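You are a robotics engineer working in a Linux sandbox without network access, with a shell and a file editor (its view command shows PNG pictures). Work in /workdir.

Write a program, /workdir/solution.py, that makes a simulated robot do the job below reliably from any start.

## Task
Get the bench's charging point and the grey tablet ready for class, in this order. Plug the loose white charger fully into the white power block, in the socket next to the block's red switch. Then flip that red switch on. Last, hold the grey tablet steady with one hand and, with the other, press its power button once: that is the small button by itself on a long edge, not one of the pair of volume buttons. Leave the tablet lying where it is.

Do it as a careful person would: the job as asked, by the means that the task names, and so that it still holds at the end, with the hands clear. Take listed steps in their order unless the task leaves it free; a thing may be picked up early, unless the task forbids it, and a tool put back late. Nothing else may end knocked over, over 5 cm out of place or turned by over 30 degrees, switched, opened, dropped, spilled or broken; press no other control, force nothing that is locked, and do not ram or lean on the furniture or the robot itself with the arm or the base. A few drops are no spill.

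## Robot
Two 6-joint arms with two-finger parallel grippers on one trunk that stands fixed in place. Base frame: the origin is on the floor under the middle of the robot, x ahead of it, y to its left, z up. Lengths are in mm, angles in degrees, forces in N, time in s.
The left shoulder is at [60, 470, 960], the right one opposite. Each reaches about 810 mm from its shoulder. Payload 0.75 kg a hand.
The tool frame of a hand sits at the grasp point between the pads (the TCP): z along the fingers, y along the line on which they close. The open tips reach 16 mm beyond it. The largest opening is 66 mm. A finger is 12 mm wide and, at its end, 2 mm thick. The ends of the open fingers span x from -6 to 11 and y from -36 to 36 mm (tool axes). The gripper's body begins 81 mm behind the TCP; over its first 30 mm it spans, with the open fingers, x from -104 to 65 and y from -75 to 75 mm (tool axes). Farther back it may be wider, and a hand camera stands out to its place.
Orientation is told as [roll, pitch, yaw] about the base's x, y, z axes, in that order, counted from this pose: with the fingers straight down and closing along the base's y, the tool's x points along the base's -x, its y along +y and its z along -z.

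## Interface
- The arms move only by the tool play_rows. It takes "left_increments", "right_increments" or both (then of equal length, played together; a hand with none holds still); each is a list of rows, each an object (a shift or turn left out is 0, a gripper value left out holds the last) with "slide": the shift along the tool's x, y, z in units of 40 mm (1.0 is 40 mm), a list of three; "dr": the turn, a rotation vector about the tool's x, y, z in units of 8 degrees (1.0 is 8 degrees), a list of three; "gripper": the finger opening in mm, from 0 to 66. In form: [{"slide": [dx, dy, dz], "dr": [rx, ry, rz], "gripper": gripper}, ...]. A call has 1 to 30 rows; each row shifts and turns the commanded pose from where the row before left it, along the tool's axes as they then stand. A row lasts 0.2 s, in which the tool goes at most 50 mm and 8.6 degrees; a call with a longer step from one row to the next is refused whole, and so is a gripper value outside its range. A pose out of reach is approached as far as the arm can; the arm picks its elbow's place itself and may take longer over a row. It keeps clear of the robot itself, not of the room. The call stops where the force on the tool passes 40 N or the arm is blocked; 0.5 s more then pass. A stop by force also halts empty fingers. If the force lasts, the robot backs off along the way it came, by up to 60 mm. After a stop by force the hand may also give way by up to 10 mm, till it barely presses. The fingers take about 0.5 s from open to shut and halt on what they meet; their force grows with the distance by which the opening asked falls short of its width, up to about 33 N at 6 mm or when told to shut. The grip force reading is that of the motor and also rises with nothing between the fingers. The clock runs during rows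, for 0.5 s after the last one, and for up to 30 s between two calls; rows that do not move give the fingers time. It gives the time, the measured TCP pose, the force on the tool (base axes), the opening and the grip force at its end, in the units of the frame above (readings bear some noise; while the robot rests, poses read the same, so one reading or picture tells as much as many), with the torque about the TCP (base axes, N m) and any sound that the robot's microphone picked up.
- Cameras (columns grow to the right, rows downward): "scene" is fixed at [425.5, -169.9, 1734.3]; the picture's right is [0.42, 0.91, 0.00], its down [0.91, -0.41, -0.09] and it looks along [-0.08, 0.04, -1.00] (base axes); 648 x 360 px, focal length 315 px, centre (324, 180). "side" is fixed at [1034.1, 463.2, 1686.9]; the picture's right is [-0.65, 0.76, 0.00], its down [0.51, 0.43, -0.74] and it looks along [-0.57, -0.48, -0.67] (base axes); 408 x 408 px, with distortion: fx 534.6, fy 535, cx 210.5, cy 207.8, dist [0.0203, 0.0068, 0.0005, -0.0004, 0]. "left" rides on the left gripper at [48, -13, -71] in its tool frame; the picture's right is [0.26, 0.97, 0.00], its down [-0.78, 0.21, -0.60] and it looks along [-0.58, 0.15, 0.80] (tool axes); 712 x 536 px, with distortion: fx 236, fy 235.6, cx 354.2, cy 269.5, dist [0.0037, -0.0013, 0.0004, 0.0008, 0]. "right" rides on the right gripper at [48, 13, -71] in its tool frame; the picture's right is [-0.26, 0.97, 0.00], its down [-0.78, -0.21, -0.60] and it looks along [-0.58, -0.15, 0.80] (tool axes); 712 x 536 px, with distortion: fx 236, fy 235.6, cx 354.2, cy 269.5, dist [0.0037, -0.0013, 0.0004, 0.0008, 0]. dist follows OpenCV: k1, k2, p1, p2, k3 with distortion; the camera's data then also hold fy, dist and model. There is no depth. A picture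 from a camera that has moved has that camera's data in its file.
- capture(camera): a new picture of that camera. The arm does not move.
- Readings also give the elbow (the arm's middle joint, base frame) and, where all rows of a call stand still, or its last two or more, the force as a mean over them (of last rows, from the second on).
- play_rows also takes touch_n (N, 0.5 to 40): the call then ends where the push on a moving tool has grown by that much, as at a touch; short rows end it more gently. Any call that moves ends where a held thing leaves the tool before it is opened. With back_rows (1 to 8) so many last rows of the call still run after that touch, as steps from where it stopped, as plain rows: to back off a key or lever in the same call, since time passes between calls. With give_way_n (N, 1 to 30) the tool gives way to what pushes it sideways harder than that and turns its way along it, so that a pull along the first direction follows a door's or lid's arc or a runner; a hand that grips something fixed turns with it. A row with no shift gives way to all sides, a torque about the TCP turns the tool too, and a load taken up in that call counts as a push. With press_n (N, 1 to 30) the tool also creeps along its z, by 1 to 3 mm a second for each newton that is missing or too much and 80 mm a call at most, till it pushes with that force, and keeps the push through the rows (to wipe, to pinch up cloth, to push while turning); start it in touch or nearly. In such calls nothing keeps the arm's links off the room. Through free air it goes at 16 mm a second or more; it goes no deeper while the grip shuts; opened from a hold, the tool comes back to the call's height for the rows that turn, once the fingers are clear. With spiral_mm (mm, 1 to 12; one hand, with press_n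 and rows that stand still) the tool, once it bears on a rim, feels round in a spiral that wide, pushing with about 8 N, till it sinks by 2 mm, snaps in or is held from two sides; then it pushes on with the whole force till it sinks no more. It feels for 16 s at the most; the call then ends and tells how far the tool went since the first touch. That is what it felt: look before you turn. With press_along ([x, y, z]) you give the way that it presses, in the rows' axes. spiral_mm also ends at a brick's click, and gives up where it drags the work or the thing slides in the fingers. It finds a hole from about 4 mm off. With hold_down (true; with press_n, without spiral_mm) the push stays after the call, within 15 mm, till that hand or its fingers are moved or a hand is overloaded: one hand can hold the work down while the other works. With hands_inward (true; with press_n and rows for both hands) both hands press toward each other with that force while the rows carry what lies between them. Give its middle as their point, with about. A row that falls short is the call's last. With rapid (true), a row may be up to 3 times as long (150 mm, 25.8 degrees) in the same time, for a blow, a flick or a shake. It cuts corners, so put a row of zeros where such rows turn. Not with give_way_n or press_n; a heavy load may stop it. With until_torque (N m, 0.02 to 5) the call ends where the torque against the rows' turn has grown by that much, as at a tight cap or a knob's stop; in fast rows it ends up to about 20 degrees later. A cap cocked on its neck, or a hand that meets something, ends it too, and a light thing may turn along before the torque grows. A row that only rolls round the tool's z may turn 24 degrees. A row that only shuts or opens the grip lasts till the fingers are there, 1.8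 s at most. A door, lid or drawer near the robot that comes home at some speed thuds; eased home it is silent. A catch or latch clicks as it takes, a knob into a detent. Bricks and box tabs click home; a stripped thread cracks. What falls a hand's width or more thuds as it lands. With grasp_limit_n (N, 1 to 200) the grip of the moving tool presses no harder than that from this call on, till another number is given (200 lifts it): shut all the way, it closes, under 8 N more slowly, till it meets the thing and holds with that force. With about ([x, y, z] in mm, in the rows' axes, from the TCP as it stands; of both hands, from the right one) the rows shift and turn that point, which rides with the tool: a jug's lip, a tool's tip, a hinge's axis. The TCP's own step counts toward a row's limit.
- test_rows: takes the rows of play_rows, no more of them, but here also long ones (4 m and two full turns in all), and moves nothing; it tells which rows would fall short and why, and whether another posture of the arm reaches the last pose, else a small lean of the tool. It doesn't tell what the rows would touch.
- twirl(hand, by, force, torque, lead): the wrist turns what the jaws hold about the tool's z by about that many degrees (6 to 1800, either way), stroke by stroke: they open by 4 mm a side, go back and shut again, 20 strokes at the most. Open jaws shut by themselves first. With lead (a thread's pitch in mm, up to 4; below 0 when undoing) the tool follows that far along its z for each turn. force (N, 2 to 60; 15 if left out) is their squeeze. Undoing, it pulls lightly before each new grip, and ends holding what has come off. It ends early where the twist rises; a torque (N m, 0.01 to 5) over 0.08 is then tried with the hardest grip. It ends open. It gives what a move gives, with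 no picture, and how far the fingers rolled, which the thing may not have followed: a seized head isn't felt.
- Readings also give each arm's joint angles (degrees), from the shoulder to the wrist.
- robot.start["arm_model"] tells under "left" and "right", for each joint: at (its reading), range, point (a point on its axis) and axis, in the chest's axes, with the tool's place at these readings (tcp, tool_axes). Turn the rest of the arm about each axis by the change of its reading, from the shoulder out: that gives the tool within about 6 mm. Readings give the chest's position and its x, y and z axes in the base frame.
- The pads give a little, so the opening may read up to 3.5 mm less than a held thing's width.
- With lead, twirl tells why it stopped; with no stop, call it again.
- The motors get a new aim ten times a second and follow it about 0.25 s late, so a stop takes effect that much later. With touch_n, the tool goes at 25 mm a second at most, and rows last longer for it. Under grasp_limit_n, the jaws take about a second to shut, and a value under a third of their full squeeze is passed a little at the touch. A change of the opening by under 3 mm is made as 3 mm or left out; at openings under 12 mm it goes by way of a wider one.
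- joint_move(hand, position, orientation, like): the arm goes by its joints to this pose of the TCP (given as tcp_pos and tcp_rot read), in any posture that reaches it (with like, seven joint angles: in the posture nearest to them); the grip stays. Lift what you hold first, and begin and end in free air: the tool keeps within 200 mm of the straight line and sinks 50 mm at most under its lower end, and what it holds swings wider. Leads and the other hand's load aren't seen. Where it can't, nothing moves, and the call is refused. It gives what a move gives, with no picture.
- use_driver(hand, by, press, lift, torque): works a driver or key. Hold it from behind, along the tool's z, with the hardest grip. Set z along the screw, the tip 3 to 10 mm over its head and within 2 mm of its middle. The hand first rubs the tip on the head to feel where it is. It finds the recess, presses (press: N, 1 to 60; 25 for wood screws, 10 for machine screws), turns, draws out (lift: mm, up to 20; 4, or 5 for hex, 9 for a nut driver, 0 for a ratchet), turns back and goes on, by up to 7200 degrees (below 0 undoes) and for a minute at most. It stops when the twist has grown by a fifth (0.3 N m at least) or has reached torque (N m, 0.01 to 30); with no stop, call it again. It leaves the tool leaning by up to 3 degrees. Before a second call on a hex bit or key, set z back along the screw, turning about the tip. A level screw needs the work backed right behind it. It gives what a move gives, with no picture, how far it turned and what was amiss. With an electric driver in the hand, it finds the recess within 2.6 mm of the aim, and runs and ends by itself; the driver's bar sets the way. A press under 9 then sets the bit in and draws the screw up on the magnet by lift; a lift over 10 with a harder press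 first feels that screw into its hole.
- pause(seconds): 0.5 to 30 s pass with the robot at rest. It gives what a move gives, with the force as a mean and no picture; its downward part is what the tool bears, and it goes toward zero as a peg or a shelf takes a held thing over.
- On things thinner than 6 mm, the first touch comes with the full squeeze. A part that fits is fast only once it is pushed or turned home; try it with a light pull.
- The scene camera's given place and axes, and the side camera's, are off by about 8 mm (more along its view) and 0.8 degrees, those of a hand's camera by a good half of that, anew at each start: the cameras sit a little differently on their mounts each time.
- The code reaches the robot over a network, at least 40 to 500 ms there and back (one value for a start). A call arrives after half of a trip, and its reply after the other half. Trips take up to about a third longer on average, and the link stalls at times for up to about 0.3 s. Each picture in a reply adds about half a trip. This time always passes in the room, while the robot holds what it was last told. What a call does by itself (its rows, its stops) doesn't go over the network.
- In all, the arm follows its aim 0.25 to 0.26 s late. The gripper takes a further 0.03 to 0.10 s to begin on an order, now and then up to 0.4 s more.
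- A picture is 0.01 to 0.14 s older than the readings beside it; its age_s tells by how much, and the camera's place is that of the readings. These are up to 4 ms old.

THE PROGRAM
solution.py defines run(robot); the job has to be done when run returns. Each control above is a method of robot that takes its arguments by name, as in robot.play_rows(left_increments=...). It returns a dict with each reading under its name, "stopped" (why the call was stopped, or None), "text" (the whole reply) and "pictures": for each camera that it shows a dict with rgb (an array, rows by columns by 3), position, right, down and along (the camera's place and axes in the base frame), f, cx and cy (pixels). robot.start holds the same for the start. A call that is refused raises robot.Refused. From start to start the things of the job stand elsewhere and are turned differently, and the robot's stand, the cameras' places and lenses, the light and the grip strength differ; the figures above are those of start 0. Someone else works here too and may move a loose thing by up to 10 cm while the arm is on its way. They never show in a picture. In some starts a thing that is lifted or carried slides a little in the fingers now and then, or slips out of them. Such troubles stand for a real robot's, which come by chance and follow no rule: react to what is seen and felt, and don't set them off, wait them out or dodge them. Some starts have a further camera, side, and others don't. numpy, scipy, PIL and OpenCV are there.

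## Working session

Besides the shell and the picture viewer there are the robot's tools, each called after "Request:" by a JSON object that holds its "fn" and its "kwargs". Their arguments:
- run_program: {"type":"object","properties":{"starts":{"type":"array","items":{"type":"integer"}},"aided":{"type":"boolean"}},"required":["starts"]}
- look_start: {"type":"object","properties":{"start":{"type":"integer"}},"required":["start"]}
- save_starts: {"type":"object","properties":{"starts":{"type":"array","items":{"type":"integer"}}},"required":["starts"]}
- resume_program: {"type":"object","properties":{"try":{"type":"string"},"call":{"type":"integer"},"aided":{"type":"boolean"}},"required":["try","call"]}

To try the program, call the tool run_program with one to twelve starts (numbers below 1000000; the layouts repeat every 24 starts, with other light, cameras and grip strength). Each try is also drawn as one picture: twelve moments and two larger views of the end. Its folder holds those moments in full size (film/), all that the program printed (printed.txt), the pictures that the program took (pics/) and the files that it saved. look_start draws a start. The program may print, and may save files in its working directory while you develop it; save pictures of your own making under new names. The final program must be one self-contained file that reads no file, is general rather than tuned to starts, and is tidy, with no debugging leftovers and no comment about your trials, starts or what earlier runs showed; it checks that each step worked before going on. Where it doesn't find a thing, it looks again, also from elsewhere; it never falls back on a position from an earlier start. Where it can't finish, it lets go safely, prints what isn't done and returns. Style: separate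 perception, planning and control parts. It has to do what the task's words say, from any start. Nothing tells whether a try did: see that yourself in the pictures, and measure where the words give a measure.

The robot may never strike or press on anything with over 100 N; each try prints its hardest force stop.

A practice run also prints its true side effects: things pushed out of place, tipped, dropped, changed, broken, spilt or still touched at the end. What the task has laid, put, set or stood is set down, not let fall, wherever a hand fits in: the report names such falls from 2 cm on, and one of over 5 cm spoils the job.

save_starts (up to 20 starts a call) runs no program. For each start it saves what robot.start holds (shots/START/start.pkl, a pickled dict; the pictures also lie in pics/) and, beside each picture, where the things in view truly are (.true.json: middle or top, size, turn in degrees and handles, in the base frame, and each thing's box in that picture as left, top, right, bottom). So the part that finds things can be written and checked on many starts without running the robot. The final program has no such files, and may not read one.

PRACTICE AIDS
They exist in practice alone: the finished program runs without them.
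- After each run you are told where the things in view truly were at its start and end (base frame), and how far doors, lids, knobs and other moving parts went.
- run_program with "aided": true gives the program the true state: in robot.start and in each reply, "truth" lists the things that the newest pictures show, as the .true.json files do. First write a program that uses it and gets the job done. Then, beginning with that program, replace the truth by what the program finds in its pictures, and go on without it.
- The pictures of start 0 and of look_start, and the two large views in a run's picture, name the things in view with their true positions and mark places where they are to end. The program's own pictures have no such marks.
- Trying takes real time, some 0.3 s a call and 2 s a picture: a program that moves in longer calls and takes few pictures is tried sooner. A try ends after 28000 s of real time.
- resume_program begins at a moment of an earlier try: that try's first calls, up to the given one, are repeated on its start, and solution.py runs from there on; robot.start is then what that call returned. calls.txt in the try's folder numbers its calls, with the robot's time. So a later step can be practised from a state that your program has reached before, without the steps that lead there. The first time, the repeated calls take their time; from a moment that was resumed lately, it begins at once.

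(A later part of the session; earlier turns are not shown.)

```bash
cd /workdir; ls; ls src dev runs; wc -l src/*.py; cat dev/mk.sh; cat dev/rec.py; cat dev/e5.py
```

```text
__pycache__
dev
pics
runs
shots
solution.py
src
start0
dev:
a.png
b.png
base.py
base2.py
common.py
e1.py
e2.py
e3.py
e4.py
e5.py
fingerfit.py
fol.py
kin.py
lib.py
mk.sh
mont.py
rec.py
t1.py
t10.py
t2.py
t3.py
t4.py
t5.py
t6.py
t7.py
t8.py
t9.py
vis0.py

runs:
004_start0
005_start0
007_start1
008_start10
008_start12
008_start19
008_start2
008_start3
008_start6
009_start0
010_start0
011_start0
012_start0

src:
a_geometry.py
b_view.py
c_models.py
d_find.py
m_plan.py
p_control.py
r_job.py
   70 src/a_geometry.py
  216 src/b_view.py
   90 src/c_models.py
  163 src/d_find.py
  193 src/m_plan.py
  156 src/p_control.py
  364 src/r_job.py
 1252 total
#!/bin/bash
cd /workdir; cat src/[a-y]_*.py dev/rec.py dev/$1 > solution.py; python3 -m py_compile solution.py

import pickle as _pk, time as _tm
np.set_printoptions(precision=2,suppress=True,linewidth=200)
LOG=[]; _NOTES=[]
def note(*a):
    _NOTES.append(' '.join(str(x) for x in a)); open('notes.txt','a').write(_NOTES[-1]+'\n')
class Rec:
    def __init__(s,r): s._r=r; s.truth={}; s.n=0; s.start=r.start; s.Refused=r.Refused; LOG.append(('start',r.start))
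    def __getattr__(s,n):
        def f(**k):
            o=getattr(s._r,n)(**k); o['args']=k; LOG.append((n,o)); s.n=len(LOG)-1
            if o.get('truth'): s.truth={**getattr(s,'truth',{}),**{t['name']:t for t in o['truth'][::-1]}}
            return o
        return f
def dump():
    for n,o in LOG:
        for p in o.get('pictures',{}).values():
            if not isinstance(p['rgb'],bytes): p['rgb']=cv2.imencode('.webp',np.ascontiguousarray(p['rgb'][...,::-1]),[cv2.IMWRITE_WEBP_QUALITY,101])[1].tobytes()
    _pk.dump(LOG,open('log.pkl','wb'))
def tag(name,**k): LOG.append(('tag',dict(name=name,**k)))
def say(arm,t=''):
    o=arm.reply; extra=[l for l in o['text'].split('\n') if not l.startswith(('left','right','chest','clock'))]
    note(len([1 for n,_ in LOG if n not in('tag','start')]),t,'t',o['clock'],arm.pose[:3,3],'q',arm.joints.round(1),'F',arm.force,'w',arm.opening,o[arm.hand+'_gripper_force'],extra or '')

_follow=Arm.follow
def _f(self,path,**k):
    q0,s0=self.joints.copy(),self.slack.copy(); r=_follow(self,path,**k); tag('follow',hand=self.hand,q0=q0,s0=s0,goal=path[-1],q=self.joints.copy(),slack=self.slack.copy(),n=len(path),k=k); return r
Arm.follow=_f

_run=run
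def run(robot):
    robot=Rec(robot)
    try: _run(robot)
    finally: dump()
_look=Arm.look
def _l(self,*a,**k):
    v=_look(self,*a,**k); tag('look',hand=self.hand,pose=v.pose,tool=self.pose,opening=self.opening); return v
Arm.look=_l
_fit=fit_model
def fit_model(view,model,prior,sigma,*a,**k):
    f=_fit(view,model,prior,sigma,*a,**k); tag('fit',model=model.__qualname__.split('.')[0],prior=prior,sigma=sigma,fit=tuple(f),view=view.pose); return f
```

```bash
cd /workdir; cat src/a_geometry.py src/b_view.py
```

```text
"""Plug in the charger, switch the power block on, and press the grey tablet's power button.

The file has four parts: geometry, perception, planning and control; the job's steps come last.
Poses are 4x4 matrices in the base frame, lengths are in mm and angles in degrees.
"""
from collections import namedtuple
from itertools import chain, product, zip_longest

import cv2
import numpy as np
from scipy.ndimage import label as label_runs, median_filter
from scipy.spatial import ConvexHull
from scipy.spatial.transform import Rotation

# ======================================================================================
# Geometry
# ======================================================================================

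X, Y, Z = np.eye(3)
FINGERS_DOWN = np.diag([-1.0, 1.0, -1.0])
inv = np.linalg.inv
norm = np.linalg.norm


def unit(v):
    v = np.asarray(v, float)
    return v / np.maximum(norm(v, axis=-1, keepdims=True), 1e-9)


def frame(position=(0, 0, 0), rotation=np.eye(3)):
    pose = np.eye(4)
    pose[:3, :3], pose[:3, 3] = rotation, position
    return pose


def turn(axis, degrees):
    return Rotation.from_rotvec(np.asarray(axis) * degrees, degrees=True).as_matrix()


def place(pose, points):
    return np.asarray(points, float) @ pose[:3, :3].T + pose[:3, 3]


def shifted(pose, shift):
    return frame(pose[:3, 3] + shift, pose[:3, :3])


def nudged(pose, step):
    """The pose moved by a step (shift, rotation vector) along and about its own axes."""
    return pose @ frame(step[:3], turn(step[3:], 1.0))


def step_between(start, end):
    """The step that `nudged` needs to get from one pose to the other."""
    change = inv(start) @ end
    return np.r_[change[:3, 3], Rotation.from_matrix(change[:3, :3]).as_rotvec(degrees=True)]


def gap(a, b):
    """Distance and angle between two poses."""
    step = step_between(a, b)
    return norm(step[:3]), norm(step[3:])


def heading(direction):
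    return np.degrees(np.arctan2(direction[1], direction[0]))


def levelled(pose):
    return frame(pose[:3, 3], turn(Z, heading(pose[:3, 0])))


# ======================================================================================
# Perception: pictures, and fitting a model's edges to them
# ======================================================================================

# An edge point has a place, a direction (the inside lies to its left), a look and a weight.
Edges = namedtuple("Edges", "point along look weight")
Fit = namedtuple("Fit", "pose support seen spread")

# Looks: how (lightness, warmth, redness) inside differ from outside, scaled to a clear edge.
DARKER, LIGHTER, REDDER, COOLER, ANY, LINE = range(6)
CONTRAST = np.array([[-5, 0, 0], [5, 0, 0], [0, 0, 6], [0, -8, 0], [8, 14, 0], [-25, 0, 0]], np.float32)


def joined(parts):
    return Edges(*(np.concatenate(column) for column in zip(*parts)))


def segment(start, end, look, count, weight=1.0):
    start, end = np.asarray(start, float), np.asarray(end, float)
    share = (np.arange(count)[:, None] + 0.5) / count
    return Edges(start + share * (end - start), np.tile(unit(end - start), (count, 1)),
                 np.full(count, look), np.full(count, weight))


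def circle(centre, radius, look, count, weight=1.0):
    angle = np.arange(count) * 2 * np.pi / count
    outward = np.c_[np.cos(angle), np.sin(angle), np.zeros(count)]
    return Edges(centre + radius * outward, np.cross(Z, outward), np.full(count, look), np.full(count, weight))


def only(edges, kept):
    return Edges(*(column[kept] for column in edges))


def corners(half):
    return np.array(list(product((-1, 1), repeat=3))) * half


def outline(centres, radius, eye, look, count, weight=1.0):
    """The outline of the convex body that equal balls span, as seen from a point."""
    ahead = unit(centres.mean(0) - eye)
    right = unit(np.cross(ahead, np.eye(3)[np.abs(ahead).argmin()]))
    down = np.cross(ahead, right)
    rays = unit(centres - eye)[:, None]
    sine = np.minimum(radius / norm(centres - eye, axis=1), 0.99)[:, None, None]
    angle = np.arange(32)[:, None] * np.pi / 16
    sideways = unit(np.cross(rays, np.cos(angle) * right + np.sin(angle) * down))
    rim = (centres[:, None] + radius * (np.sqrt(1 - sine ** 2) * sideways - sine * rays) - eye).reshape(-1, 3)
    ring = ConvexHull(rim @ np.c_[right, -down] / np.maximum(rim @ ahead, 1.0)[:, None]).vertices
    rim = rim[np.r_[ring, ring[0]]]
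    way = np.r_[0, np.cumsum(norm(np.diff(unit(rim), axis=0), axis=1))]
    stations = (np.arange(count) + 0.5) / count * way[-1]
    spread = np.c_[rim, np.ones(len(rim))] / norm(rim, axis=1)[:, None]
    blend = np.column_stack([np.interp(stations, way, column) for column in spread.T])
    along = unit(np.diff(rim, axis=0))[np.searchsorted(way, stations) - 1]
    return Edges(eye + blend[:, :3] / blend[:, 3:], along, np.full(count, look), np.full(count, weight))


def solid(points):
    """The faces of the convex body with these corners."""
    return np.unique(ConvexHull(points).equations.round(6), axis=0)


def hidden(points, eye, faces):
    """Which points lie in or behind a convex body."""
    slope = (points - eye) @ faces[:, :3].T
    crossing = -(faces[:, :3] @ eye + faces[:, 3]) / np.where(slope == 0, 1e-9, slope)
    return np.where(slope < 0, crossing, 0).max(-1) < np.minimum(np.where(slope >= 0, crossing, 1).min(-1), 1)


class View:
    """A picture with its camera's pose and the convex bodies that block its sight."""

    def __init__(self, picture, pose=None, blockers=()):
        axes = np.column_stack([picture["right"], picture["down"], picture["along"]])
        self.pose = frame(picture["position"], Rotation.from_matrix(axes).as_matrix()) if pose is None else pose
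        self.focal = np.array([picture["f"], picture.get("fy", picture["f"])])
        self.centre = np.array([picture["cx"], picture["cy"]]) - 0.5
        self.distortion = picture.get("dist", np.zeros(5))
        self.blockers = list(blockers)
        self.rgb = np.asarray(picture["rgb"])
        red, green, blue = np.log(self.rgb.astype(np.float32) + 12).transpose(2, 0, 1)
        self.channels = np.dstack([(red + green + blue) / 3, red - blue, red - green])
        self.blurred = {}

    @property
    def eye(self):
        return self.pose[:3, 3]

    def project(self, points):
        local = (points - self.eye) @ self.pose[:3, :3]
        depth = np.maximum(local[..., 2], 1e-3)
        x, y = local[..., 0] / depth, local[..., 1] / depth
        k1, k2, p1, p2, k3 = self.distortion
        r = np.minimum(x * x + y * y, 4.0)
        gain = 1 + r * (k1 + r * (k2 + r * k3))
        bent = np.stack([x * gain + 2 * p1 * x * y + p2 * (r + 2 * x * x),
                         y * gain + 2 * p2 * x * y + p1 * (r + 2 * y * y)], -1)
        return np.clip(bent * self.focal + self.centre, -1e4, 1e4)

    def sees(self, points, border=3):
        """Which points are inside the picture with no blocker before them."""
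        pixels = self.project(points)
        seen = ((pixels >= border) & (pixels < np.array(self.rgb.shape[1::-1]) - border)).all(-1)
        for faces in self.blockers:
            seen &= ~hidden(points, self.eye, faces)
        return seen

    def sample(self, pixels, blur=0.7):
        if blur not in self.blurred:
            self.blurred[blur] = cv2.GaussianBlur(self.channels, (0, 0), blur)
        return cv2.remap(self.blurred[blur], pixels.astype(np.float32), None, cv2.INTER_LINEAR,
                         borderMode=cv2.BORDER_REPLICATE)

    def outward(self, points, along):
        direction = unit(self.project(points + 0.1 * along) - self.project(points))
        return np.stack([-direction[..., 1], direction[..., 0]], -1)

    def edge_strength(self, pixels, outward, look, scale):
        """How clearly each pixel (rows of edge points) shows its edge: 1 and more is clear."""
        blur, gain, line = 0.7 * scale, CONTRAST[look], look == LINE
        offset = outward * np.where(line, 2.0 * scale, 1.2 * scale)[:, None]
        inside, outside = self.sample(pixels - offset, blur), self.sample(pixels + offset, blur)
        step = (inside - outside) * gain
        strength = step.sum(-1)
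        if (look == ANY).any():
            shading = (self.sample(pixels - 3 * offset, blur) - self.sample(pixels + 3 * offset, blur)) * gain
            size = np.sqrt((step * step).sum(-1)) + 1e-6
            sharp = np.clip(1.5 * size - 0.5 * (shading * step).sum(-1) / size, 0, size)
            strength = np.where(look == ANY, sharp, strength)
        if line.any():
            dip = ((self.sample(pixels, blur) - (inside + outside) / 2) * gain).sum(-1)
            strength = np.where(line, scale * (dip - 0.3 * np.abs(step[..., 0])), strength)
        return strength


def visible_edges(view, model, pose):
    edges = model(place(inv(pose), view.eye))
    return only(edges, view.sees(place(pose, edges.point)))


def edge_slopes(view, edges, prior, step):
    """The edges' pixels and normals at a step from the prior, and how they move with that step."""
    pose = nudged(prior, step)
    points = place(pose, edges.point)
    pixels, outward = view.project(points), view.outward(points, edges.along @ pose[:3, :3].T)
    moved = view.project(np.array([place(nudged(prior, step + 0.01 * axis), edges.point) for axis in np.eye(6)]))
    return pixels, outward, ((moved - pixels) * outward).sum(-1).T / 0.01


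def rate_steps(view, edges, outward, prior, steps, sigma, scale):
    """How well each step from the prior explains the picture, less a price for straying."""
    turns = Rotation.from_rotvec(steps[:, 3:], degrees=True).as_matrix()
    points = place(prior, edges.point @ turns.transpose(0, 2, 1) + steps[:, None, :3])
    strength = np.tanh(view.edge_strength(view.project(points), outward, edges.look, scale))
    return strength @ edges.weight / edges.weight.sum() - 0.004 * ((steps / sigma) ** 2).sum(1)


def search_steps(view, model, prior, sigma, scales):
    """Coarse-to-fine random search; gives a few distinct steps from the prior that explain many edges."""
    random = np.random.default_rng(0)
    steps = np.vstack([np.zeros(6), random.normal(size=(2499, 6)) * sigma * [1, 1, 1, 0.7, 0.7, 0.7]])
    leaders = steps[:1]
    for scale in scales:
        edges = visible_edges(view, model, nudged(prior, leaders[0]))
        if len(edges.point) < 8:
            break
        _, outward, slopes = edge_slopes(view, edges, prior, leaders[0])
        steps = steps[np.argsort(-rate_steps(view, edges, outward, prior, steps, sigma, scale))]
        metric = slopes.T @ slopes / len(slopes) / scale ** 2
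        leaders = []
        while len(leaders) < 16 and len(steps):
            leaders.append(steps[0])
            steps = steps[np.einsum("ni,ij,nj->n", steps - steps[0], metric, steps - steps[0]) > 0.4]
        leaders = np.array(leaders)
        shape = np.linalg.cholesky(inv(3 * metric + np.diag((0.6 * sigma) ** -2.0)))
        noise = random.normal(size=(60, len(leaders), 6)) @ shape.T * random.uniform(0.3, 1.5, (60, 1, 1))
        steps = np.vstack([leaders, (leaders + noise).reshape(-1, 6)])
    return leaders[:4]


def refine_step(view, model, prior, sigma, step):
    """Pull the model onto the nearest edges; gives the fit and its rating."""
    for reach in (4, 3, 2, 2, 1.5):
        edges = visible_edges(view, model, nudged(prior, step))
        if len(edges.point) < 8:
            return Fit(prior, 0.0, 0, sigma), -1.0
        pixels, outward, slopes = edge_slopes(view, edges, prior, step)
        offsets = np.arange(-reach - 1, reach + 1.01, 0.2)
        strength = view.edge_strength(pixels + offsets[:, None, None] * outward, outward, edges.look, 1.0)
        peak = (strength[1:-1] >= strength[:-2]) & (strength[1:-1] >= strength[2:])
        merit = np.where(peak, np.tanh(strength[1:-1] / 2), 0) * np.exp(-(offsets[1:-1, None] / reach) ** 2)
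        pick = merit.argmax(0) + 1
        miss = offsets[pick]
        clear = np.clip(strength[pick, np.arange(len(pick))] * 2 - 0.3, 0, 1) * (merit.max(0) > 0)
        change = np.zeros(6)
        for tolerance in (reach, reach / 2, reach / 3, reach / 3):
            weight = edges.weight * clear / (1 + ((miss - slopes @ change) / tolerance) ** 2) ** 2
            knowledge = slopes.T @ (slopes * weight[:, None]) + np.diag(sigma ** -2.0)
            change = np.linalg.solve(knowledge, slopes.T @ (weight * miss) - step / sigma ** 2)
        step = step + change
    support = float(clear * (np.abs(miss - slopes @ change) < 1.2) @ edges.weight / edges.weight.sum())
    fit = Fit(nudged(prior, step), support, len(miss), np.sqrt(np.diag(inv(knowledge))))
    return fit, support - 0.004 * ((step / sigma) ** 2).sum()


def fit_model(view, model, prior, sigma, scales=(5, 4, 3, 2, 1.5, 1.5)):
    """The pose near the prior (sigma: its doubt, in its own axes) at which the model fits the view.

    The model gives its edges for an eye point in its own frame.
    """
    sigma = np.asarray(sigma, float)
    starts = [np.zeros(6), *search_steps(view, model, prior, sigma, scales)]
    return max((refine_step(view, model, prior, sigma, step) for step in starts), key=lambda pair: pair[1])[0]
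```

```bash
cd /workdir; cat src/c_models.py src/d_find.py
```

```text
# ======================================================================================
# Perception: the shapes of the things
# ======================================================================================

# Power block: the origin is on the face of the socket next to the switch, x leads away from the switch.
BLOCK_HEIGHT = 51.0
SOCKET_PITCH, PLATE_HALF, RING_RADIUS, HOLE_RADIUS, PIN_OFFSET = 90.0, 41.0, 25.0, 2.6, 9.5
ROCKER_PIVOT, ROCKER_HALF, ROCKER_TILT = np.array([-80.0, 5.0, -9.0]), np.array([15.0, 10.0, 7.0]), 12.0

# Charger: the origin is the middle of its body, the pins point along -z and the lead along -x.
CHARGER_HALF, CHARGER_ROUNDING, PIN_LENGTH, PIN_RADIUS = np.array([22.0, 15.0, 22.0]), 4.0, 19.0, 2.0
PIN_TIPS, LEAD_ROOT = np.array([0.0, 0.0, -CHARGER_HALF[2] - PIN_LENGTH]), np.array([-22.0, 0.0, 5.0])
SEATED_HEIGHT = 24.0

# Tablet: the origin is the middle of its screen, x runs along its long edges.
TABLET_HALF, TABLET_ROUNDING, TABLET_THICKNESS = np.array([106.5, 68.7]), 10.0, 10.0
SCREEN_HALF, BUTTON_DEPTH = np.array([97.5, 61.0]), 3.0


def rectangle(centre, half, look, spacing, inset=0.0, weight=1.0):
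    """The four level edges round a centre, each shortened at both ends by the inset."""
    ring = centre + np.array([[-1, -1, 0], [1, -1, 0], [1, 1, 0], [-1, 1, 0]]) * np.r_[half, 0]
    parts = []
    for start, end in zip(ring, np.roll(ring, -1, 0)):
        trim = inset * unit(end - start)
        parts.append(segment(start + trim, end - trim, look, int(norm(end - start) / spacing), weight))
    return parts


def rocker_model(tilt):
    centres = place(frame(ROCKER_PIVOT, turn(Y, tilt)), corners(ROCKER_HALF - 1))

    def model(eye):
        edges = outline(centres, 1.0, eye, REDDER, 30)
        return only(edges, edges.point[:, 2] > ROCKER_PIVOT[2])
    return model


def block_model(tilt=-ROCKER_TILT):
    parts, rocker = [], rocker_model(tilt)
    for centre in (np.zeros(3), SOCKET_PITCH * X):
        parts.append(circle(centre, RING_RADIUS, LINE, 40))
        parts += [circle(centre + side * PIN_OFFSET * Y, HOLE_RADIUS, DARKER, 10, 2.0) for side in (-1, 1)]
    return lambda eye: joined(parts + [rocker(eye)])


def charger_model(eye):
    parts = [outline(corners(CHARGER_HALF - CHARGER_ROUNDING), CHARGER_ROUNDING, eye, ANY, 120)]
    body = solid(corners(CHARGER_HALF - 0.5))
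    for side in (-1, 1):
        centres = np.array([PIN_TIPS + PIN_RADIUS * Z, -CHARGER_HALF * Z]) + side * PIN_OFFSET * X
        pin = outline(centres, PIN_RADIUS, eye, ANY, 36, 1.5)
        parts.append(only(pin, ~hidden(pin.point, eye, body)))
    return joined(parts)


def tablet_model(eye):
    arc = circle(np.zeros(3), TABLET_ROUNDING - 1.5, ANY, 12).point
    core = corners(np.r_[TABLET_HALF - TABLET_ROUNDING, TABLET_THICKNESS / 2 - 1.5]) - TABLET_THICKNESS / 2 * Z
    rim = (core[:, None] + arc)[(core[:, None, :2] * arc[:, :2]).min(-1) > -1e-6]
    return joined(rectangle(np.zeros(3), SCREEN_HALF, DARKER, 6.0, 3.0) + [outline(rim, 1.5, eye, COOLER, 90, 0.7)])


# Finger: its outline from the tip back, in the tool's axes and for an opening of zero.
FINGER_TIP = np.array([[8.4, 0.3, 16.8], [-1.8, 0.15, 16.8]])
FINGER_SLOPES = np.array([[0.21, 0.415, -1.0], [-0.333, 0.084, -1.0]])


def finger_model(opening):
    parts = []
    for side in (1, -1):
        tip = FINGER_TIP + opening / 2 * Y
        ends = np.array([tip[0] + 40 * FINGER_SLOPES[0], tip[0], tip[1], tip[1] + 40 * FINGER_SLOPES[1]])
        ends = (ends * [1, side, 1])[::side]
        parts += [segment(a, b, DARKER, count) for a, b, count in zip(ends, ends[1:], (16, 5, 16))]
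    edges = joined(parts)
    return lambda eye: edges


def finger_solids(tool, opening):
    """Bodies slightly larger than the two fingers."""
    points = [(x, y, 18.0) for x in (-3.5, 10.0) for y in (-0.5, 2.0)]
    points += [(x, y, -50.0) for x in (-26.0, 25.0) for y in (4.0, 32.0)]
    return [solid(place(tool, (np.array(points) + opening / 2 * Y) * [1, side, 1])) for side in (1, -1)]


def charger_solid(charger):
    return solid(place(charger, corners(CHARGER_HALF + 1.5)))


# ======================================================================================
# Perception: spotting the things in a wide view
# ======================================================================================

BENCH = 705.0
BENCH_AREA = np.array([[140.0, -560.0], [860.0, 760.0]])
MAP_CELL = 2.5


class Map:
    """A view drawn onto a level plane: lightness, warmth and redness against those of the bench's wood."""

    def __init__(self, view, height):
        self.height = height
        x, y = (np.arange(low, high, MAP_CELL) for low, high in BENCH_AREA.T)
        points = np.dstack([*np.meshgrid(x, y), np.full((len(y), len(x)), height)])
        self.known = view.sees(points) & (unit(view.eye - points)[..., 2] > 0.45)
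        colours = view.sample(view.project(points), 0.5)
        seen = colours[self.known] if self.known.any() else colours[0]
        low, high = np.percentile(seen[:, 1], [60, 90])
        self.light, self.warm, self.red = (colours - np.median(seen[(seen[:, 1] >= low) & (seen[:, 1] <= high)], 0)
                                           ).transpose(2, 0, 1)

    def turned(self, layer, yaw):
        """A function for means of the layer over boxes turned by the yaw, and one from their cells to poses."""
        size = int(np.hypot(*layer.shape))
        warp = cv2.getRotationMatrix2D((layer.shape[1] / 2, layer.shape[0] / 2), yaw, 1.0)
        warp[:, 2] += size / 2 - np.array(layer.shape[::-1]) / 2
        known = self.known.astype(np.float32)
        sums = cv2.integral(cv2.warpAffine(np.dstack([layer * known, known]), warp, (size, size)), sdepth=cv2.CV_32F)
        return sums, warp

    def spots(self, layer, inside, beside, yaws, floor, mask=None):
        """Level poses, best first, at which all inside boxes exceed all boxes beside them in a layer."""
        found = []
        rows, columns = np.nonzero(self.known if mask is None else mask & self.known)
        cells = np.c_[columns, rows, np.ones(len(rows))]
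        for yaw in yaws if len(cells) else ():
            sums, warp = self.turned(layer, yaw)
            at = (cells @ warp.T).round().astype(int)

            def means(boxes):
                for box in boxes:
                    first, last = (np.clip(at + np.round(np.array(corner) / MAP_CELL).astype(int), 0, len(sums) - 1)
                                   for corner in (box[:2], box[2:]))
                    total = (sums[last[:, 1], last[:, 0]] + sums[first[:, 1], first[:, 0]]
                             - sums[last[:, 1], first[:, 0]] - sums[first[:, 1], last[:, 0]])
                    yield total[:, 0] / np.maximum(total[:, 1], 1), total[:, 1] / np.maximum((last - first).prod(1), 1)

            within = [np.where(share > 0.4, mean, 0) for mean, share in means(inside)]
            around = [np.where(share > 0.3, mean, 0.3) for mean, share in means(beside)]
            score = (np.min(within, 0) + np.mean(within, 0) - np.max(around, 0) - np.mean(around, 0)) / 2
            found += [(score[i], yaw, *(BENCH_AREA[0] + MAP_CELL * cells[i, :2])) for i in np.argsort(-score)[:60]]
        poses = []
        for score, yaw, x, y in sorted(found, reverse=True):
            if score > floor and all(norm(pose[:2, 3] - [x, y]) > 60 for pose in poses):
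                poses.append(frame([x, y, self.height], turn(Z, yaw)))
        return poses[:5]

    @property
    def bare(self):
        """How surely each cell shows no wood, from 0 to 1."""
        return np.clip(-self.warm / 0.3, 0, 1)

    @property
    def white(self):
        return self.bare * np.clip(0.7 + self.light / 0.3, 0, 1)


def margins(half_x, half_y, inner, outer):
    """The four boxes along the sides of a rectangle, between two distances from them."""
    return [(half_x + inner, -half_y, half_x + outer, half_y), (-half_x - outer, -half_y, -half_x - inner, half_y),
            (-half_x, half_y + inner, half_x, half_y + outer), (-half_x, -half_y - outer, half_x, -half_y - inner)]


def spot_block(view):
    """Poses of a long white block with a small red switch at one end."""
    top = Map(view, BENCH + BLOCK_HEIGHT)
    _, _, stats, centres = cv2.connectedComponentsWithStats((top.red > 0.4).astype(np.uint8))
    switch = np.zeros_like(top.known)
    for area, (column, row) in zip(stats[:, cv2.CC_STAT_AREA] * MAP_CELL ** 2, centres):
        if 200 < area < 1500:
            switch[round(row), round(column)] = True
    inside = [(-20, -35, 20, -18), (-20, 16, 20, 28), (45, -45, 190, -5), (45, -5, 190, 35)]
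    beside = [(-20, -78, 190, -58), (-20, 48, 190, 68), (-100, -35, -60, 25)]
    found = top.spots(top.white, inside, beside, range(0, 360, 3), 0.15, switch)
    return [pose @ frame(-ROCKER_PIVOT * [1, 1, 0]) for pose in found]


def spot_tablet(view):
    """Poses of a tablet that is neither of the wood's colour nor blue."""
    top = Map(view, BENCH + TABLET_THICKNESS)
    grey = top.bare * np.clip(1 + (top.warm + 0.65) / 0.1, -1, 1)
    every_other = np.zeros_like(top.known)
    every_other[::2, ::2] = grey[::2, ::2] > 0.3
    return top.spots(grey, margins(*TABLET_HALF - 4, -14, 0), margins(*TABLET_HALF, 5, 18), range(0, 180, 5), 0.2,
                     every_other)


def spot_charger(view):
    """Poses of a white lump of the charger's size."""
    top = Map(view, BENCH + 55)
    core = cv2.blur(top.white, (7, 7)) > 0.35
    inside = [(-18, -11, 0, 0), (0, -11, 18, 0), (-18, 0, 0, 11), (0, 0, 18, 11)]
    return top.spots(top.white, inside, margins(22, 15, 8, 18), range(0, 180, 15), 0.2, core)


# ======================================================================================
# Perception: measuring the things from near by
# ======================================================================================

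def measure_block(view, rough):
    fit = fit_model(view, block_model(), rough, [10, 10, 8, 4, 4, 4])
    return fit if fit.support > 0.65 and fit.seen > 90 else None


def measure_tablet(view, rough):
    fit = fit_model(view, tablet_model, rough, [10, 10, 6, 3, 3, 4])
    return fit if fit.support > 0.6 and fit.seen > 110 else None


def measure_charger(view, rough):
    fits = [fit_model(view, charger_model, frame(np.r_[rough[:2, 3], BENCH - PIN_TIPS[2]], turn(Z, yaw)),
                      [8, 8, 4, 1.5, 1.5, 15]) for yaw in range(0, 180, 45)]
    best = max(fits, key=lambda fit: fit.support)
    if best.support < 0.7 or best.seen < 90:
        return None
    ways = [best.pose, best.pose @ frame(rotation=turn(Z, 180))]
    return best._replace(pose=max(ways, key=lambda pose: lead_evidence(view, pose)))


def lead_evidence(view, charger):
    """How much paler than its sides the place is where the lead would leave the charger."""
    line = LEAD_ROOT - np.arange(4.0, 20.0)[:, None] * X
    line = line[~hidden(line, place(inv(charger), view.eye), solid(corners(CHARGER_HALF)))]
    if len(line) < 3:
        return 0.1
    middle, left, right = (view.sample(view.project(place(charger, line + side * Y))) @ [1, -1, 0]
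                           for side in (0, 8, -8))
    return float(np.mean(middle - np.maximum(left, right)) + np.mean(middle - (left + right) / 2))


def find_power_button(view, tablet):
    """Where along the tablet's -y edge a pale button sits by itself, or None."""
    along = np.arange(-95.0, 95.0)
    points = place(tablet, [[(x, -TABLET_HALF[1] - 0.3, z) for x in along] for z in np.arange(-6.0, -0.9, 0.5)])
    seen = view.sees(points).all(0)
    light = view.sample(view.project(points), 0.5)[..., 0]
    pale = cv2.blur(light - median_filter(light, (1, 61), mode="mirror"), (3, 3)).max(0) * seen
    marks, count = label_runs(pale > max(0.08, 0.45 * np.percentile(pale, 95)))
    runs = [along[marks == mark + 1] for mark in range(count)]
    buttons = np.array([run.mean() for run in runs if 7 <= len(run) <= 22])
    alone = [x for x in buttons if (np.abs(buttons - x) < 40).sum() == 1 and seen[np.abs(along - x) < 32].all()]
    return alone[0] if len(alone) == 1 and len(buttons) >= 3 else None


def screen_is_lit(view, tablet):
    x, y = np.meshgrid(*(np.linspace(-0.9, 0.9, 24) * half for half in SCREEN_HALF))
    points = place(tablet, np.dstack([x, y, 0 * x]))
    coloured = np.abs(view.sample(view.project(points))[..., 1]) > 0.5
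    return coloured[view.sees(points)].sum() > max(0.3 * view.sees(points).sum(), 10)
```

```bash
cd /workdir; cat src/m_plan.py src/p_control.py
```

```text
# ======================================================================================
# Planning
# ======================================================================================

class Kinematics:
    """One arm's joints, from the model that the robot hands over at the start."""

    JOINTS = [0, 1, 3, 4, 5, 6]

    def __init__(self, start, hand):
        model = start["arm_model"][hand]
        chest = frame(start["chest position"], np.array(start["chest axes"]).T)
        self.zero = np.array(model["at"])[self.JOINTS]
        self.limits = np.array(model["range"])[self.JOINTS]
        self.points = place(chest, np.array(model["point"])[self.JOINTS])
        axes = unit(np.array(model["axis"])[self.JOINTS] @ chest[:3, :3].T)
        self.axes, self.crosses = axes, np.cross(np.eye(3), axes[:, None])
        self.tool = chest @ frame(model["tcp"], Rotation.from_matrix(np.array(model["tool_axes"]).T).as_matrix())
        self.shoulder = self.points[1]

    def links(self, joints):
        """For each joint, how far all that follows it has moved from its place at the start."""
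        moved, links = np.eye(4), []
        for angle, cross, point in zip(np.radians(joints - self.zero), self.crosses, self.points):
            rotation = np.eye(3) + np.sin(angle) * cross + (1 - np.cos(angle)) * cross @ cross
            moved = moved @ frame(point - rotation @ point, rotation)
            links.append(moved)
        return np.array(links)

    def forward(self, joints):
        return self.links(joints)[-1] @ self.tool

    def solve(self, pose, joints):
        """The joint angles near the given ones that reach the pose, or None."""
        joints, lever = np.array(joints, float), 200.0
        for _ in range(40):
            links = self.links(joints)
            tool = links[-1] @ self.tool
            twist = Rotation.from_matrix(pose[:3, :3] @ tool[:3, :3].T).as_rotvec()
            error = np.r_[pose[:3, 3] - tool[:3, 3], lever * twist]
            if norm(error) < 0.02:
                return joints
            axes = np.einsum("nij,nj->ni", links[:, :3, :3], self.axes)
            points = np.einsum("nij,nj->ni", links[:, :3, :3], self.points) + links[:, :3, 3]
            slopes = np.hstack([np.cross(axes, tool[:3, 3] - points), lever * axes]).T
            change = np.degrees(np.linalg.solve(slopes.T @ slopes + 9 * np.eye(6), slopes.T @ error))
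            joints += change * min(1.0, 15.0 / np.abs(change).max())
        return None

    def margin(self, joints):
        """Degrees left to the nearest joint limit, a straight elbow or a straight wrist."""
        if joints is None:
            return -1.0
        return min((joints - self.limits[:, 0]).min(), (self.limits[:, 1] - joints).min(),
                   joints[2] - 16.0, joints[4] - 8.0)

    def posture(self, pose):
        """The joint angles at a pose, with the elbow up and the forearm not rolled over."""
        wrist = place(pose, [0, 0, -200.0]) - self.shoulder
        joints = np.array([heading(wrist) * np.sign(self.axes[0, 2]), 35.0, 75.0, 0.0, 70.0, 0.0])
        twist = inv(self.forward(joints)) @ pose
        joints[5] = heading(twist[:3, 0]) * np.sign(self.axes[5] @ self.tool[:3, 2])
        joints = self.solve(pose, joints)
        if joints is not None:
            joints[5] = (joints[5] + 180) % 360 - 180
        return joints


class JointOffsets:
    """How far the joints truly stand from their readings, learnt from things that are seen to stand level."""

    def __init__(self, kinematics):
        self.kinematics = kinematics
        self.values = np.zeros(6)
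        self.doubt = np.diag(np.array([1.0, 0.5, 0.8, 3.0, 2.0, 2.5]) ** 2)

    def learn(self, readings, relative, spread, height):
        """Take in the pose of a level thing relative to the tool, with its spread and its known height."""
        def miss(values):
            pose = self.kinematics.forward(readings + values) @ relative
            return np.r_[np.degrees(pose[2, :2]), pose[2, 3] - height]

        error = miss(self.values)
        slopes = np.column_stack([(miss(self.values + 0.01 * axis) - error) / 0.01 for axis in np.eye(6)])
        noise = np.diag((1.5 * spread[[4, 3, 2]]) ** 2 + np.array([0.5, 0.5, 5.0]) ** 2)
        gain = self.doubt @ slopes.T @ inv(slopes @ self.doubt @ slopes.T + noise)
        self.values = self.values - gain @ error
        self.doubt = self.doubt - gain @ slopes @ self.doubt


def hand_axes(yaw, lean=0.0):
    """Fingers down and leaning toward the yaw direction, with the camera behind and below them."""
    return turn(Z, yaw) @ turn(Y, -lean) @ FINGERS_DOWN


def route(kinematics, joints, target, stride):
    """Joint angles, one set a row, that take the tool along a straight line to the target, or None."""
    start = kinematics.forward(joints)
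    distance, angle = gap(start, target)
    goal = kinematics.solve(target, joints) if angle < 20 and distance < 120 else kinematics.posture(target)
    if goal is None:
        return None
    count = int(max(distance / stride, angle / 6.0, np.abs(goal - joints).max() / 7.0)) + 1
    path = []
    for share in np.arange(1, count + 1) / count:
        blend = joints + share * (goal - joints)
        pose = kinematics.forward(blend)
        pose[:3, 3] = start[:3, 3] + share * (target[:3, 3] - start[:3, 3])
        solved = kinematics.solve(pose, blend)
        path.append(solved if kinematics.margin(solved) > -4 and np.abs(solved - blend).max() < 45 else blend)
    return path


# The hand's bulk in the tool's axes, as points with the room that each needs round it.
HAND = np.array([(x, y, 16.0, 2.0) for x in (-6.0, 11.0) for y in (-36.0, 36.0)]
                + [(x, y, z, 6.0) for x in (-104.0, 0.0, 65.0) for y in (-75.0, 0.0, 75.0) for z in (-81.0, -111.0)]
                + [(48.0, y, -71.0, 24.0) for y in (-13.0, 13.0)]
                + [(0.0, 0.0, z, 50.0) for z in (-150.0, -200.0)])
PADS = np.array([3.3, 0.0, 10.0])
STAND_FRONT, STAND_TOP = 185.0, 835.0


def hand_clearance(tool, floor):
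    """How far the hand stays above a level and from the robot's stand."""
    points = place(tool, HAND[:, :3])
    to_stand = np.maximum(points[:, 0] - STAND_FRONT, points[:, 2] - STAND_TOP)
    return (np.minimum(points[:, 2] - floor, to_stand) - HAND[:, 3]).min()


def with_point_at(axes, point, where):
    """The tool pose with these axes that brings a point of the hand to a place."""
    return frame(where - axes @ point, axes)


def backed(tool, distance, rise=0.0):
    return shifted(tool @ frame([0, 0, -distance]), rise * Z)


def best_of(options):
    """The plan with the highest merit among (merit, plan) pairs, or None."""
    return max(options, key=lambda option: option[0], default=(0, None))[1]


def ease(kinematics, poses):
    """The smallest joint margin over some poses."""
    return min(kinematics.margin(kinematics.posture(pose)) for pose in poses)


def plan_view(kinematics, point, distance, yaw=None, lean=10.0):
    """A tool pose, as near to the wished yaw and lean as can be, whose camera sees a point from a distance."""
    outward = heading(point - kinematics.shoulder)
    options = []
    for swing, extra in product((0, -20, 20, -40, 40), (0, 10, 20, 30)):
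        axes = hand_axes((outward if yaw is None else yaw) + swing, lean + extra)
        tool = with_point_at(axes, np.array([48.0, 0, -71]) + distance * unit([-0.16, 0, 1]), point)
        margin = ease(kinematics, [tool])
        if margin > 0 and hand_clearance(tool, BENCH + 80) > 15:
            options.append((min(margin, 8) - 0.1 * (abs(swing) + extra), tool))
    return best_of(options)


Grasp = namedtuple("Grasp", "tool seat")


def plan_grasp(kinematics, charger, block):
    """How to take the charger (the tool's pose on it) and to seat it (its pose on the block), or None."""
    options = []
    for side, lean in product((180, 0), range(15, 50, 5)):
        tool = with_point_at(hand_axes(side, lean), PADS, 4 * Z)
        pick = charger @ tool
        clearance = min(hand_clearance(pose, BENCH) for pose in (pick, backed(pick, 65, 15)))
        reach = ease(kinematics, [pick, backed(pick, 65, 15), backed(pick, 0, 70)])
        for yaw in (-90, 90) if clearance > 8 and reach > 0 else ():
            seat = frame(SEATED_HEIGHT * Z, turn(Z, yaw))
            margin = min(reach, ease(kinematics, [block @ seat @ tool, shifted(block @ seat @ tool, 50 * Z)]))
            if margin > 0:
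                merit = min(margin, 8) + 0.3 * min(clearance, 20) - 0.2 * abs(lean - 35) + 5 * (side == 180)
                options.append((merit, Grasp(tool, seat)))
    return best_of(options)


def plan_poke(kinematics, point, yaw, lean, tip, other=None):
    """A tool pose that has a point of the fingertips at a place, with about this yaw and lean."""
    options = []
    for extra, sway in product((0, -5, 4, 8, 12), (0, -8, 8, -16, 16, -24, 24)):
        axes = turn(Z, yaw) @ turn(X, sway) @ hand_axes(0, lean + extra)
        tool = with_point_at(axes, tip, point)
        margin = ease(kinematics, [tool, backed(tool, 0, 60)])
        if margin > 0:
            options.append((min(margin, 12) - 0.4 * abs(extra) - 0.15 * abs(sway), tool))
    return best_of(options)


# ======================================================================================
# Control
# ======================================================================================

class Trouble(Exception):
    """A step could not be done."""


class Arm:
    """One arm with its gripper and camera."""

    # Friction lets each joint rest this far to either side of its command.
    PLAY = np.array([0.15, 1.2, 0.4, 0.3, 0.35, 0.3])
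    # The slack that is left when a stop has set the command to the measured pose.
    SLACK_AFTER_STOP = np.array([0.0, 0.9, 0.0, 0.0, 0.0, 0.0])
    OPEN = 66.0

    def __init__(self, robot, hand):
        self.robot, self.hand = robot, hand
        self.kinematics = Kinematics(robot.start, hand)
        self.offsets = JointOffsets(self.kinematics)
        self.slack, self.heard = np.zeros(6), []
        self.read(robot.start)
        self.stated_mount = self.mount = inv(self.pose) @ View(robot.start["pictures"][hand]).pose
        self.mount_support = 0.55

    def read(self, reply):
        self.reply = reply
        rotation = Rotation.from_euler("xyz", reply[self.hand + "_tcp_rot"], degrees=True).as_matrix()
        rough = np.array(reply[self.hand + "_joint angles"])[Kinematics.JOINTS]
        exact = self.kinematics.solve(frame(reply[self.hand + "_tcp_pos"], rotation @ FINGERS_DOWN), rough)
        self.joints = rough if exact is None else exact
        self.force = np.array(reply[self.hand + "_ft_force"])
        self.opening = reply[self.hand + "_width"]
        self.heard += [sound.strip() for sound in reply.get("heard", "").split(",") if sound]

    @property
    def pose(self):
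        """Where the tool truly is, as far as is known."""
        return self.kinematics.forward(self.joints + self.offsets.values)

    def play(self, rows, **options):
        """Play any number of rows; gives the reason of a stop, or None."""
        for first in range(0, len(rows), 30):
            self.read(self.robot.play_rows(**{self.hand + "_increments": rows[first:first + 30]}, **options))
            if self.reply["stopped"]:
                self.slack = self.SLACK_AFTER_STOP
                break
        return self.reply["stopped"]

    @staticmethod
    def rows_through(poses):
        rows = []
        for start, end in zip(poses, poses[1:]):
            step = step_between(start, end)
            count = int(max(norm(step[:3]) / 45.0, norm(step[3:]) / 8.0)) + 1
            for done in range(count):
                slide = turn(step[3:], -done / count) @ step[:3]
                rows.append({"slide": (slide / count / 40).tolist(), "dr": (step[3:] / count / 8).tolist()})
        return rows

    def follow(self, path, **options):
        """Play a path of joint readings, with the commands leading each joint by its friction."""
        slack = self.slack
        aims = [self.joints + slack]
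        for before, after in zip([self.joints] + path, path):
            needed = np.clip(slack + 8 * (after - before), -self.PLAY, self.PLAY)
            if len(path) > 1 and np.abs(needed - slack).max() > 0.8:
                aims.append(before + needed)
            slack = needed
            aims.append(after + slack)
        limits = self.kinematics.limits
        aims = np.clip(aims, limits[:, 0] + 1, limits[:, 1] - 1)
        stopped = self.play(self.rows_through([self.kinematics.forward(aim) for aim in aims]), **options)
        if not stopped:
            self.slack = np.clip(aims[-1] - self.joints, -self.PLAY, self.PLAY)
        return stopped

    def path_through(self, targets, stride):
        path = [self.joints + self.offsets.values]
        for target in targets:
            stretch = route(self.kinematics, path[-1], target, stride)
            if stretch is None:
                raise Trouble(f"the {self.hand} hand cannot reach {target[:3, 3].round()}")
            path += stretch
        return [joints - self.offsets.values for joints in path[1:]]

    def move(self, *targets, stride=35.0, within=None):
        """Go through some poses; with a tolerance, correct until the readings are that near to the last."""
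        for _ in range(4):
            stopped = self.follow(self.path_through(targets, stride))
            if stopped:
                raise Trouble(f"the {self.hand} arm was {stopped}")
            targets = targets[-1:]
            distance, angle = gap(self.pose, targets[0])
            if within is None or (distance < within and angle < max(within, 0.8)):
                break

    def rise(self, height):
        """Go straight up until the tool is at least this high, drawing in where the reach is short."""
        inward = unit((self.kinematics.shoulder - self.pose[:3, 3]) * [1, 1, 0])
        lift = height - self.pose[2, 3]
        for draw in (0, 15, 30, 60) if lift > 3 else ():
            target = shifted(self.pose, lift * Z + draw * inward)
            if draw == 60 or ease(self.kinematics, [target]) > 0:
                return self.move(target, stride=25.0)

    def travel(self, target, height=BENCH + 130, within=None):
        """Go to a pose, passing over the things on the bench."""
        self.rise(height)
        above = shifted(target, max(height - target[2, 3], 0) * Z)
        self.move(*([above, target] if above[2, 3] > target[2, 3] + 3 else [target]), within=within)

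    def press(self, direction, force, seconds, **options):
        """Creep along a direction until the tool pushes with a force."""
        aim = self.path_through([shifted(self.pose, 5 * direction)], 35.0)[-1]
        slack = np.clip(8 * (aim - self.joints), -self.PLAY, self.PLAY)
        along = (self.pose[:3, :3].T @ direction).tolist()
        stopped = self.play([{}] * round(seconds * 5), press_n=force, press_along=along, **options)
        if not stopped:
            self.slack = slack
        return stopped

    def tap(self, start, shift, stride):
        """Push in from a pose and come straight back; gives the sounds heard."""
        self.heard = []
        deepest = shifted(start, shift)
        if self.follow(self.path_through([deepest, deepest, start], stride)):
            self.move(start, stride=stride)
        return self.heard

    def grip(self, opening):
        if abs(opening - self.opening) > 1:
            self.play([{"gripper": float(opening)}, {}])

    def look(self, calibrate=False):
        """A picture from the hand; with calibrate, the open fingers in it tell where the camera really sits."""
        view = View(self.robot.capture(camera=self.hand)["pictures"][self.hand], self.stated_mount)
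        if calibrate and self.opening > self.OPEN - 1 and self.mount_support < 0.9:
            fit = fit_model(view, finger_model(self.opening), np.eye(4), [4, 4, 5, 0.4, 0.4, 0.4])
            if fit.support > self.mount_support:
                self.mount, self.mount_support = inv(fit.pose) @ self.stated_mount, fit.support
        view.pose, view.blockers = self.pose @ self.mount, finger_solids(self.pose, self.opening)
        return view

    def learn(self, fit, height):
        """Better the joint offsets from a thing just seen standing level; gives its corrected pose."""
        relative = inv(self.pose) @ fit.pose
        self.offsets.learn(self.joints, relative, fit.spread, height)
        return self.pose @ relative

    def park(self):
        """Go to the arm's own side, out of the fixed cameras' sight of the bench."""
        self.travel(frame([330, 0.85 * self.kinematics.shoulder[1], BENCH + 270], hand_axes(0)))
```

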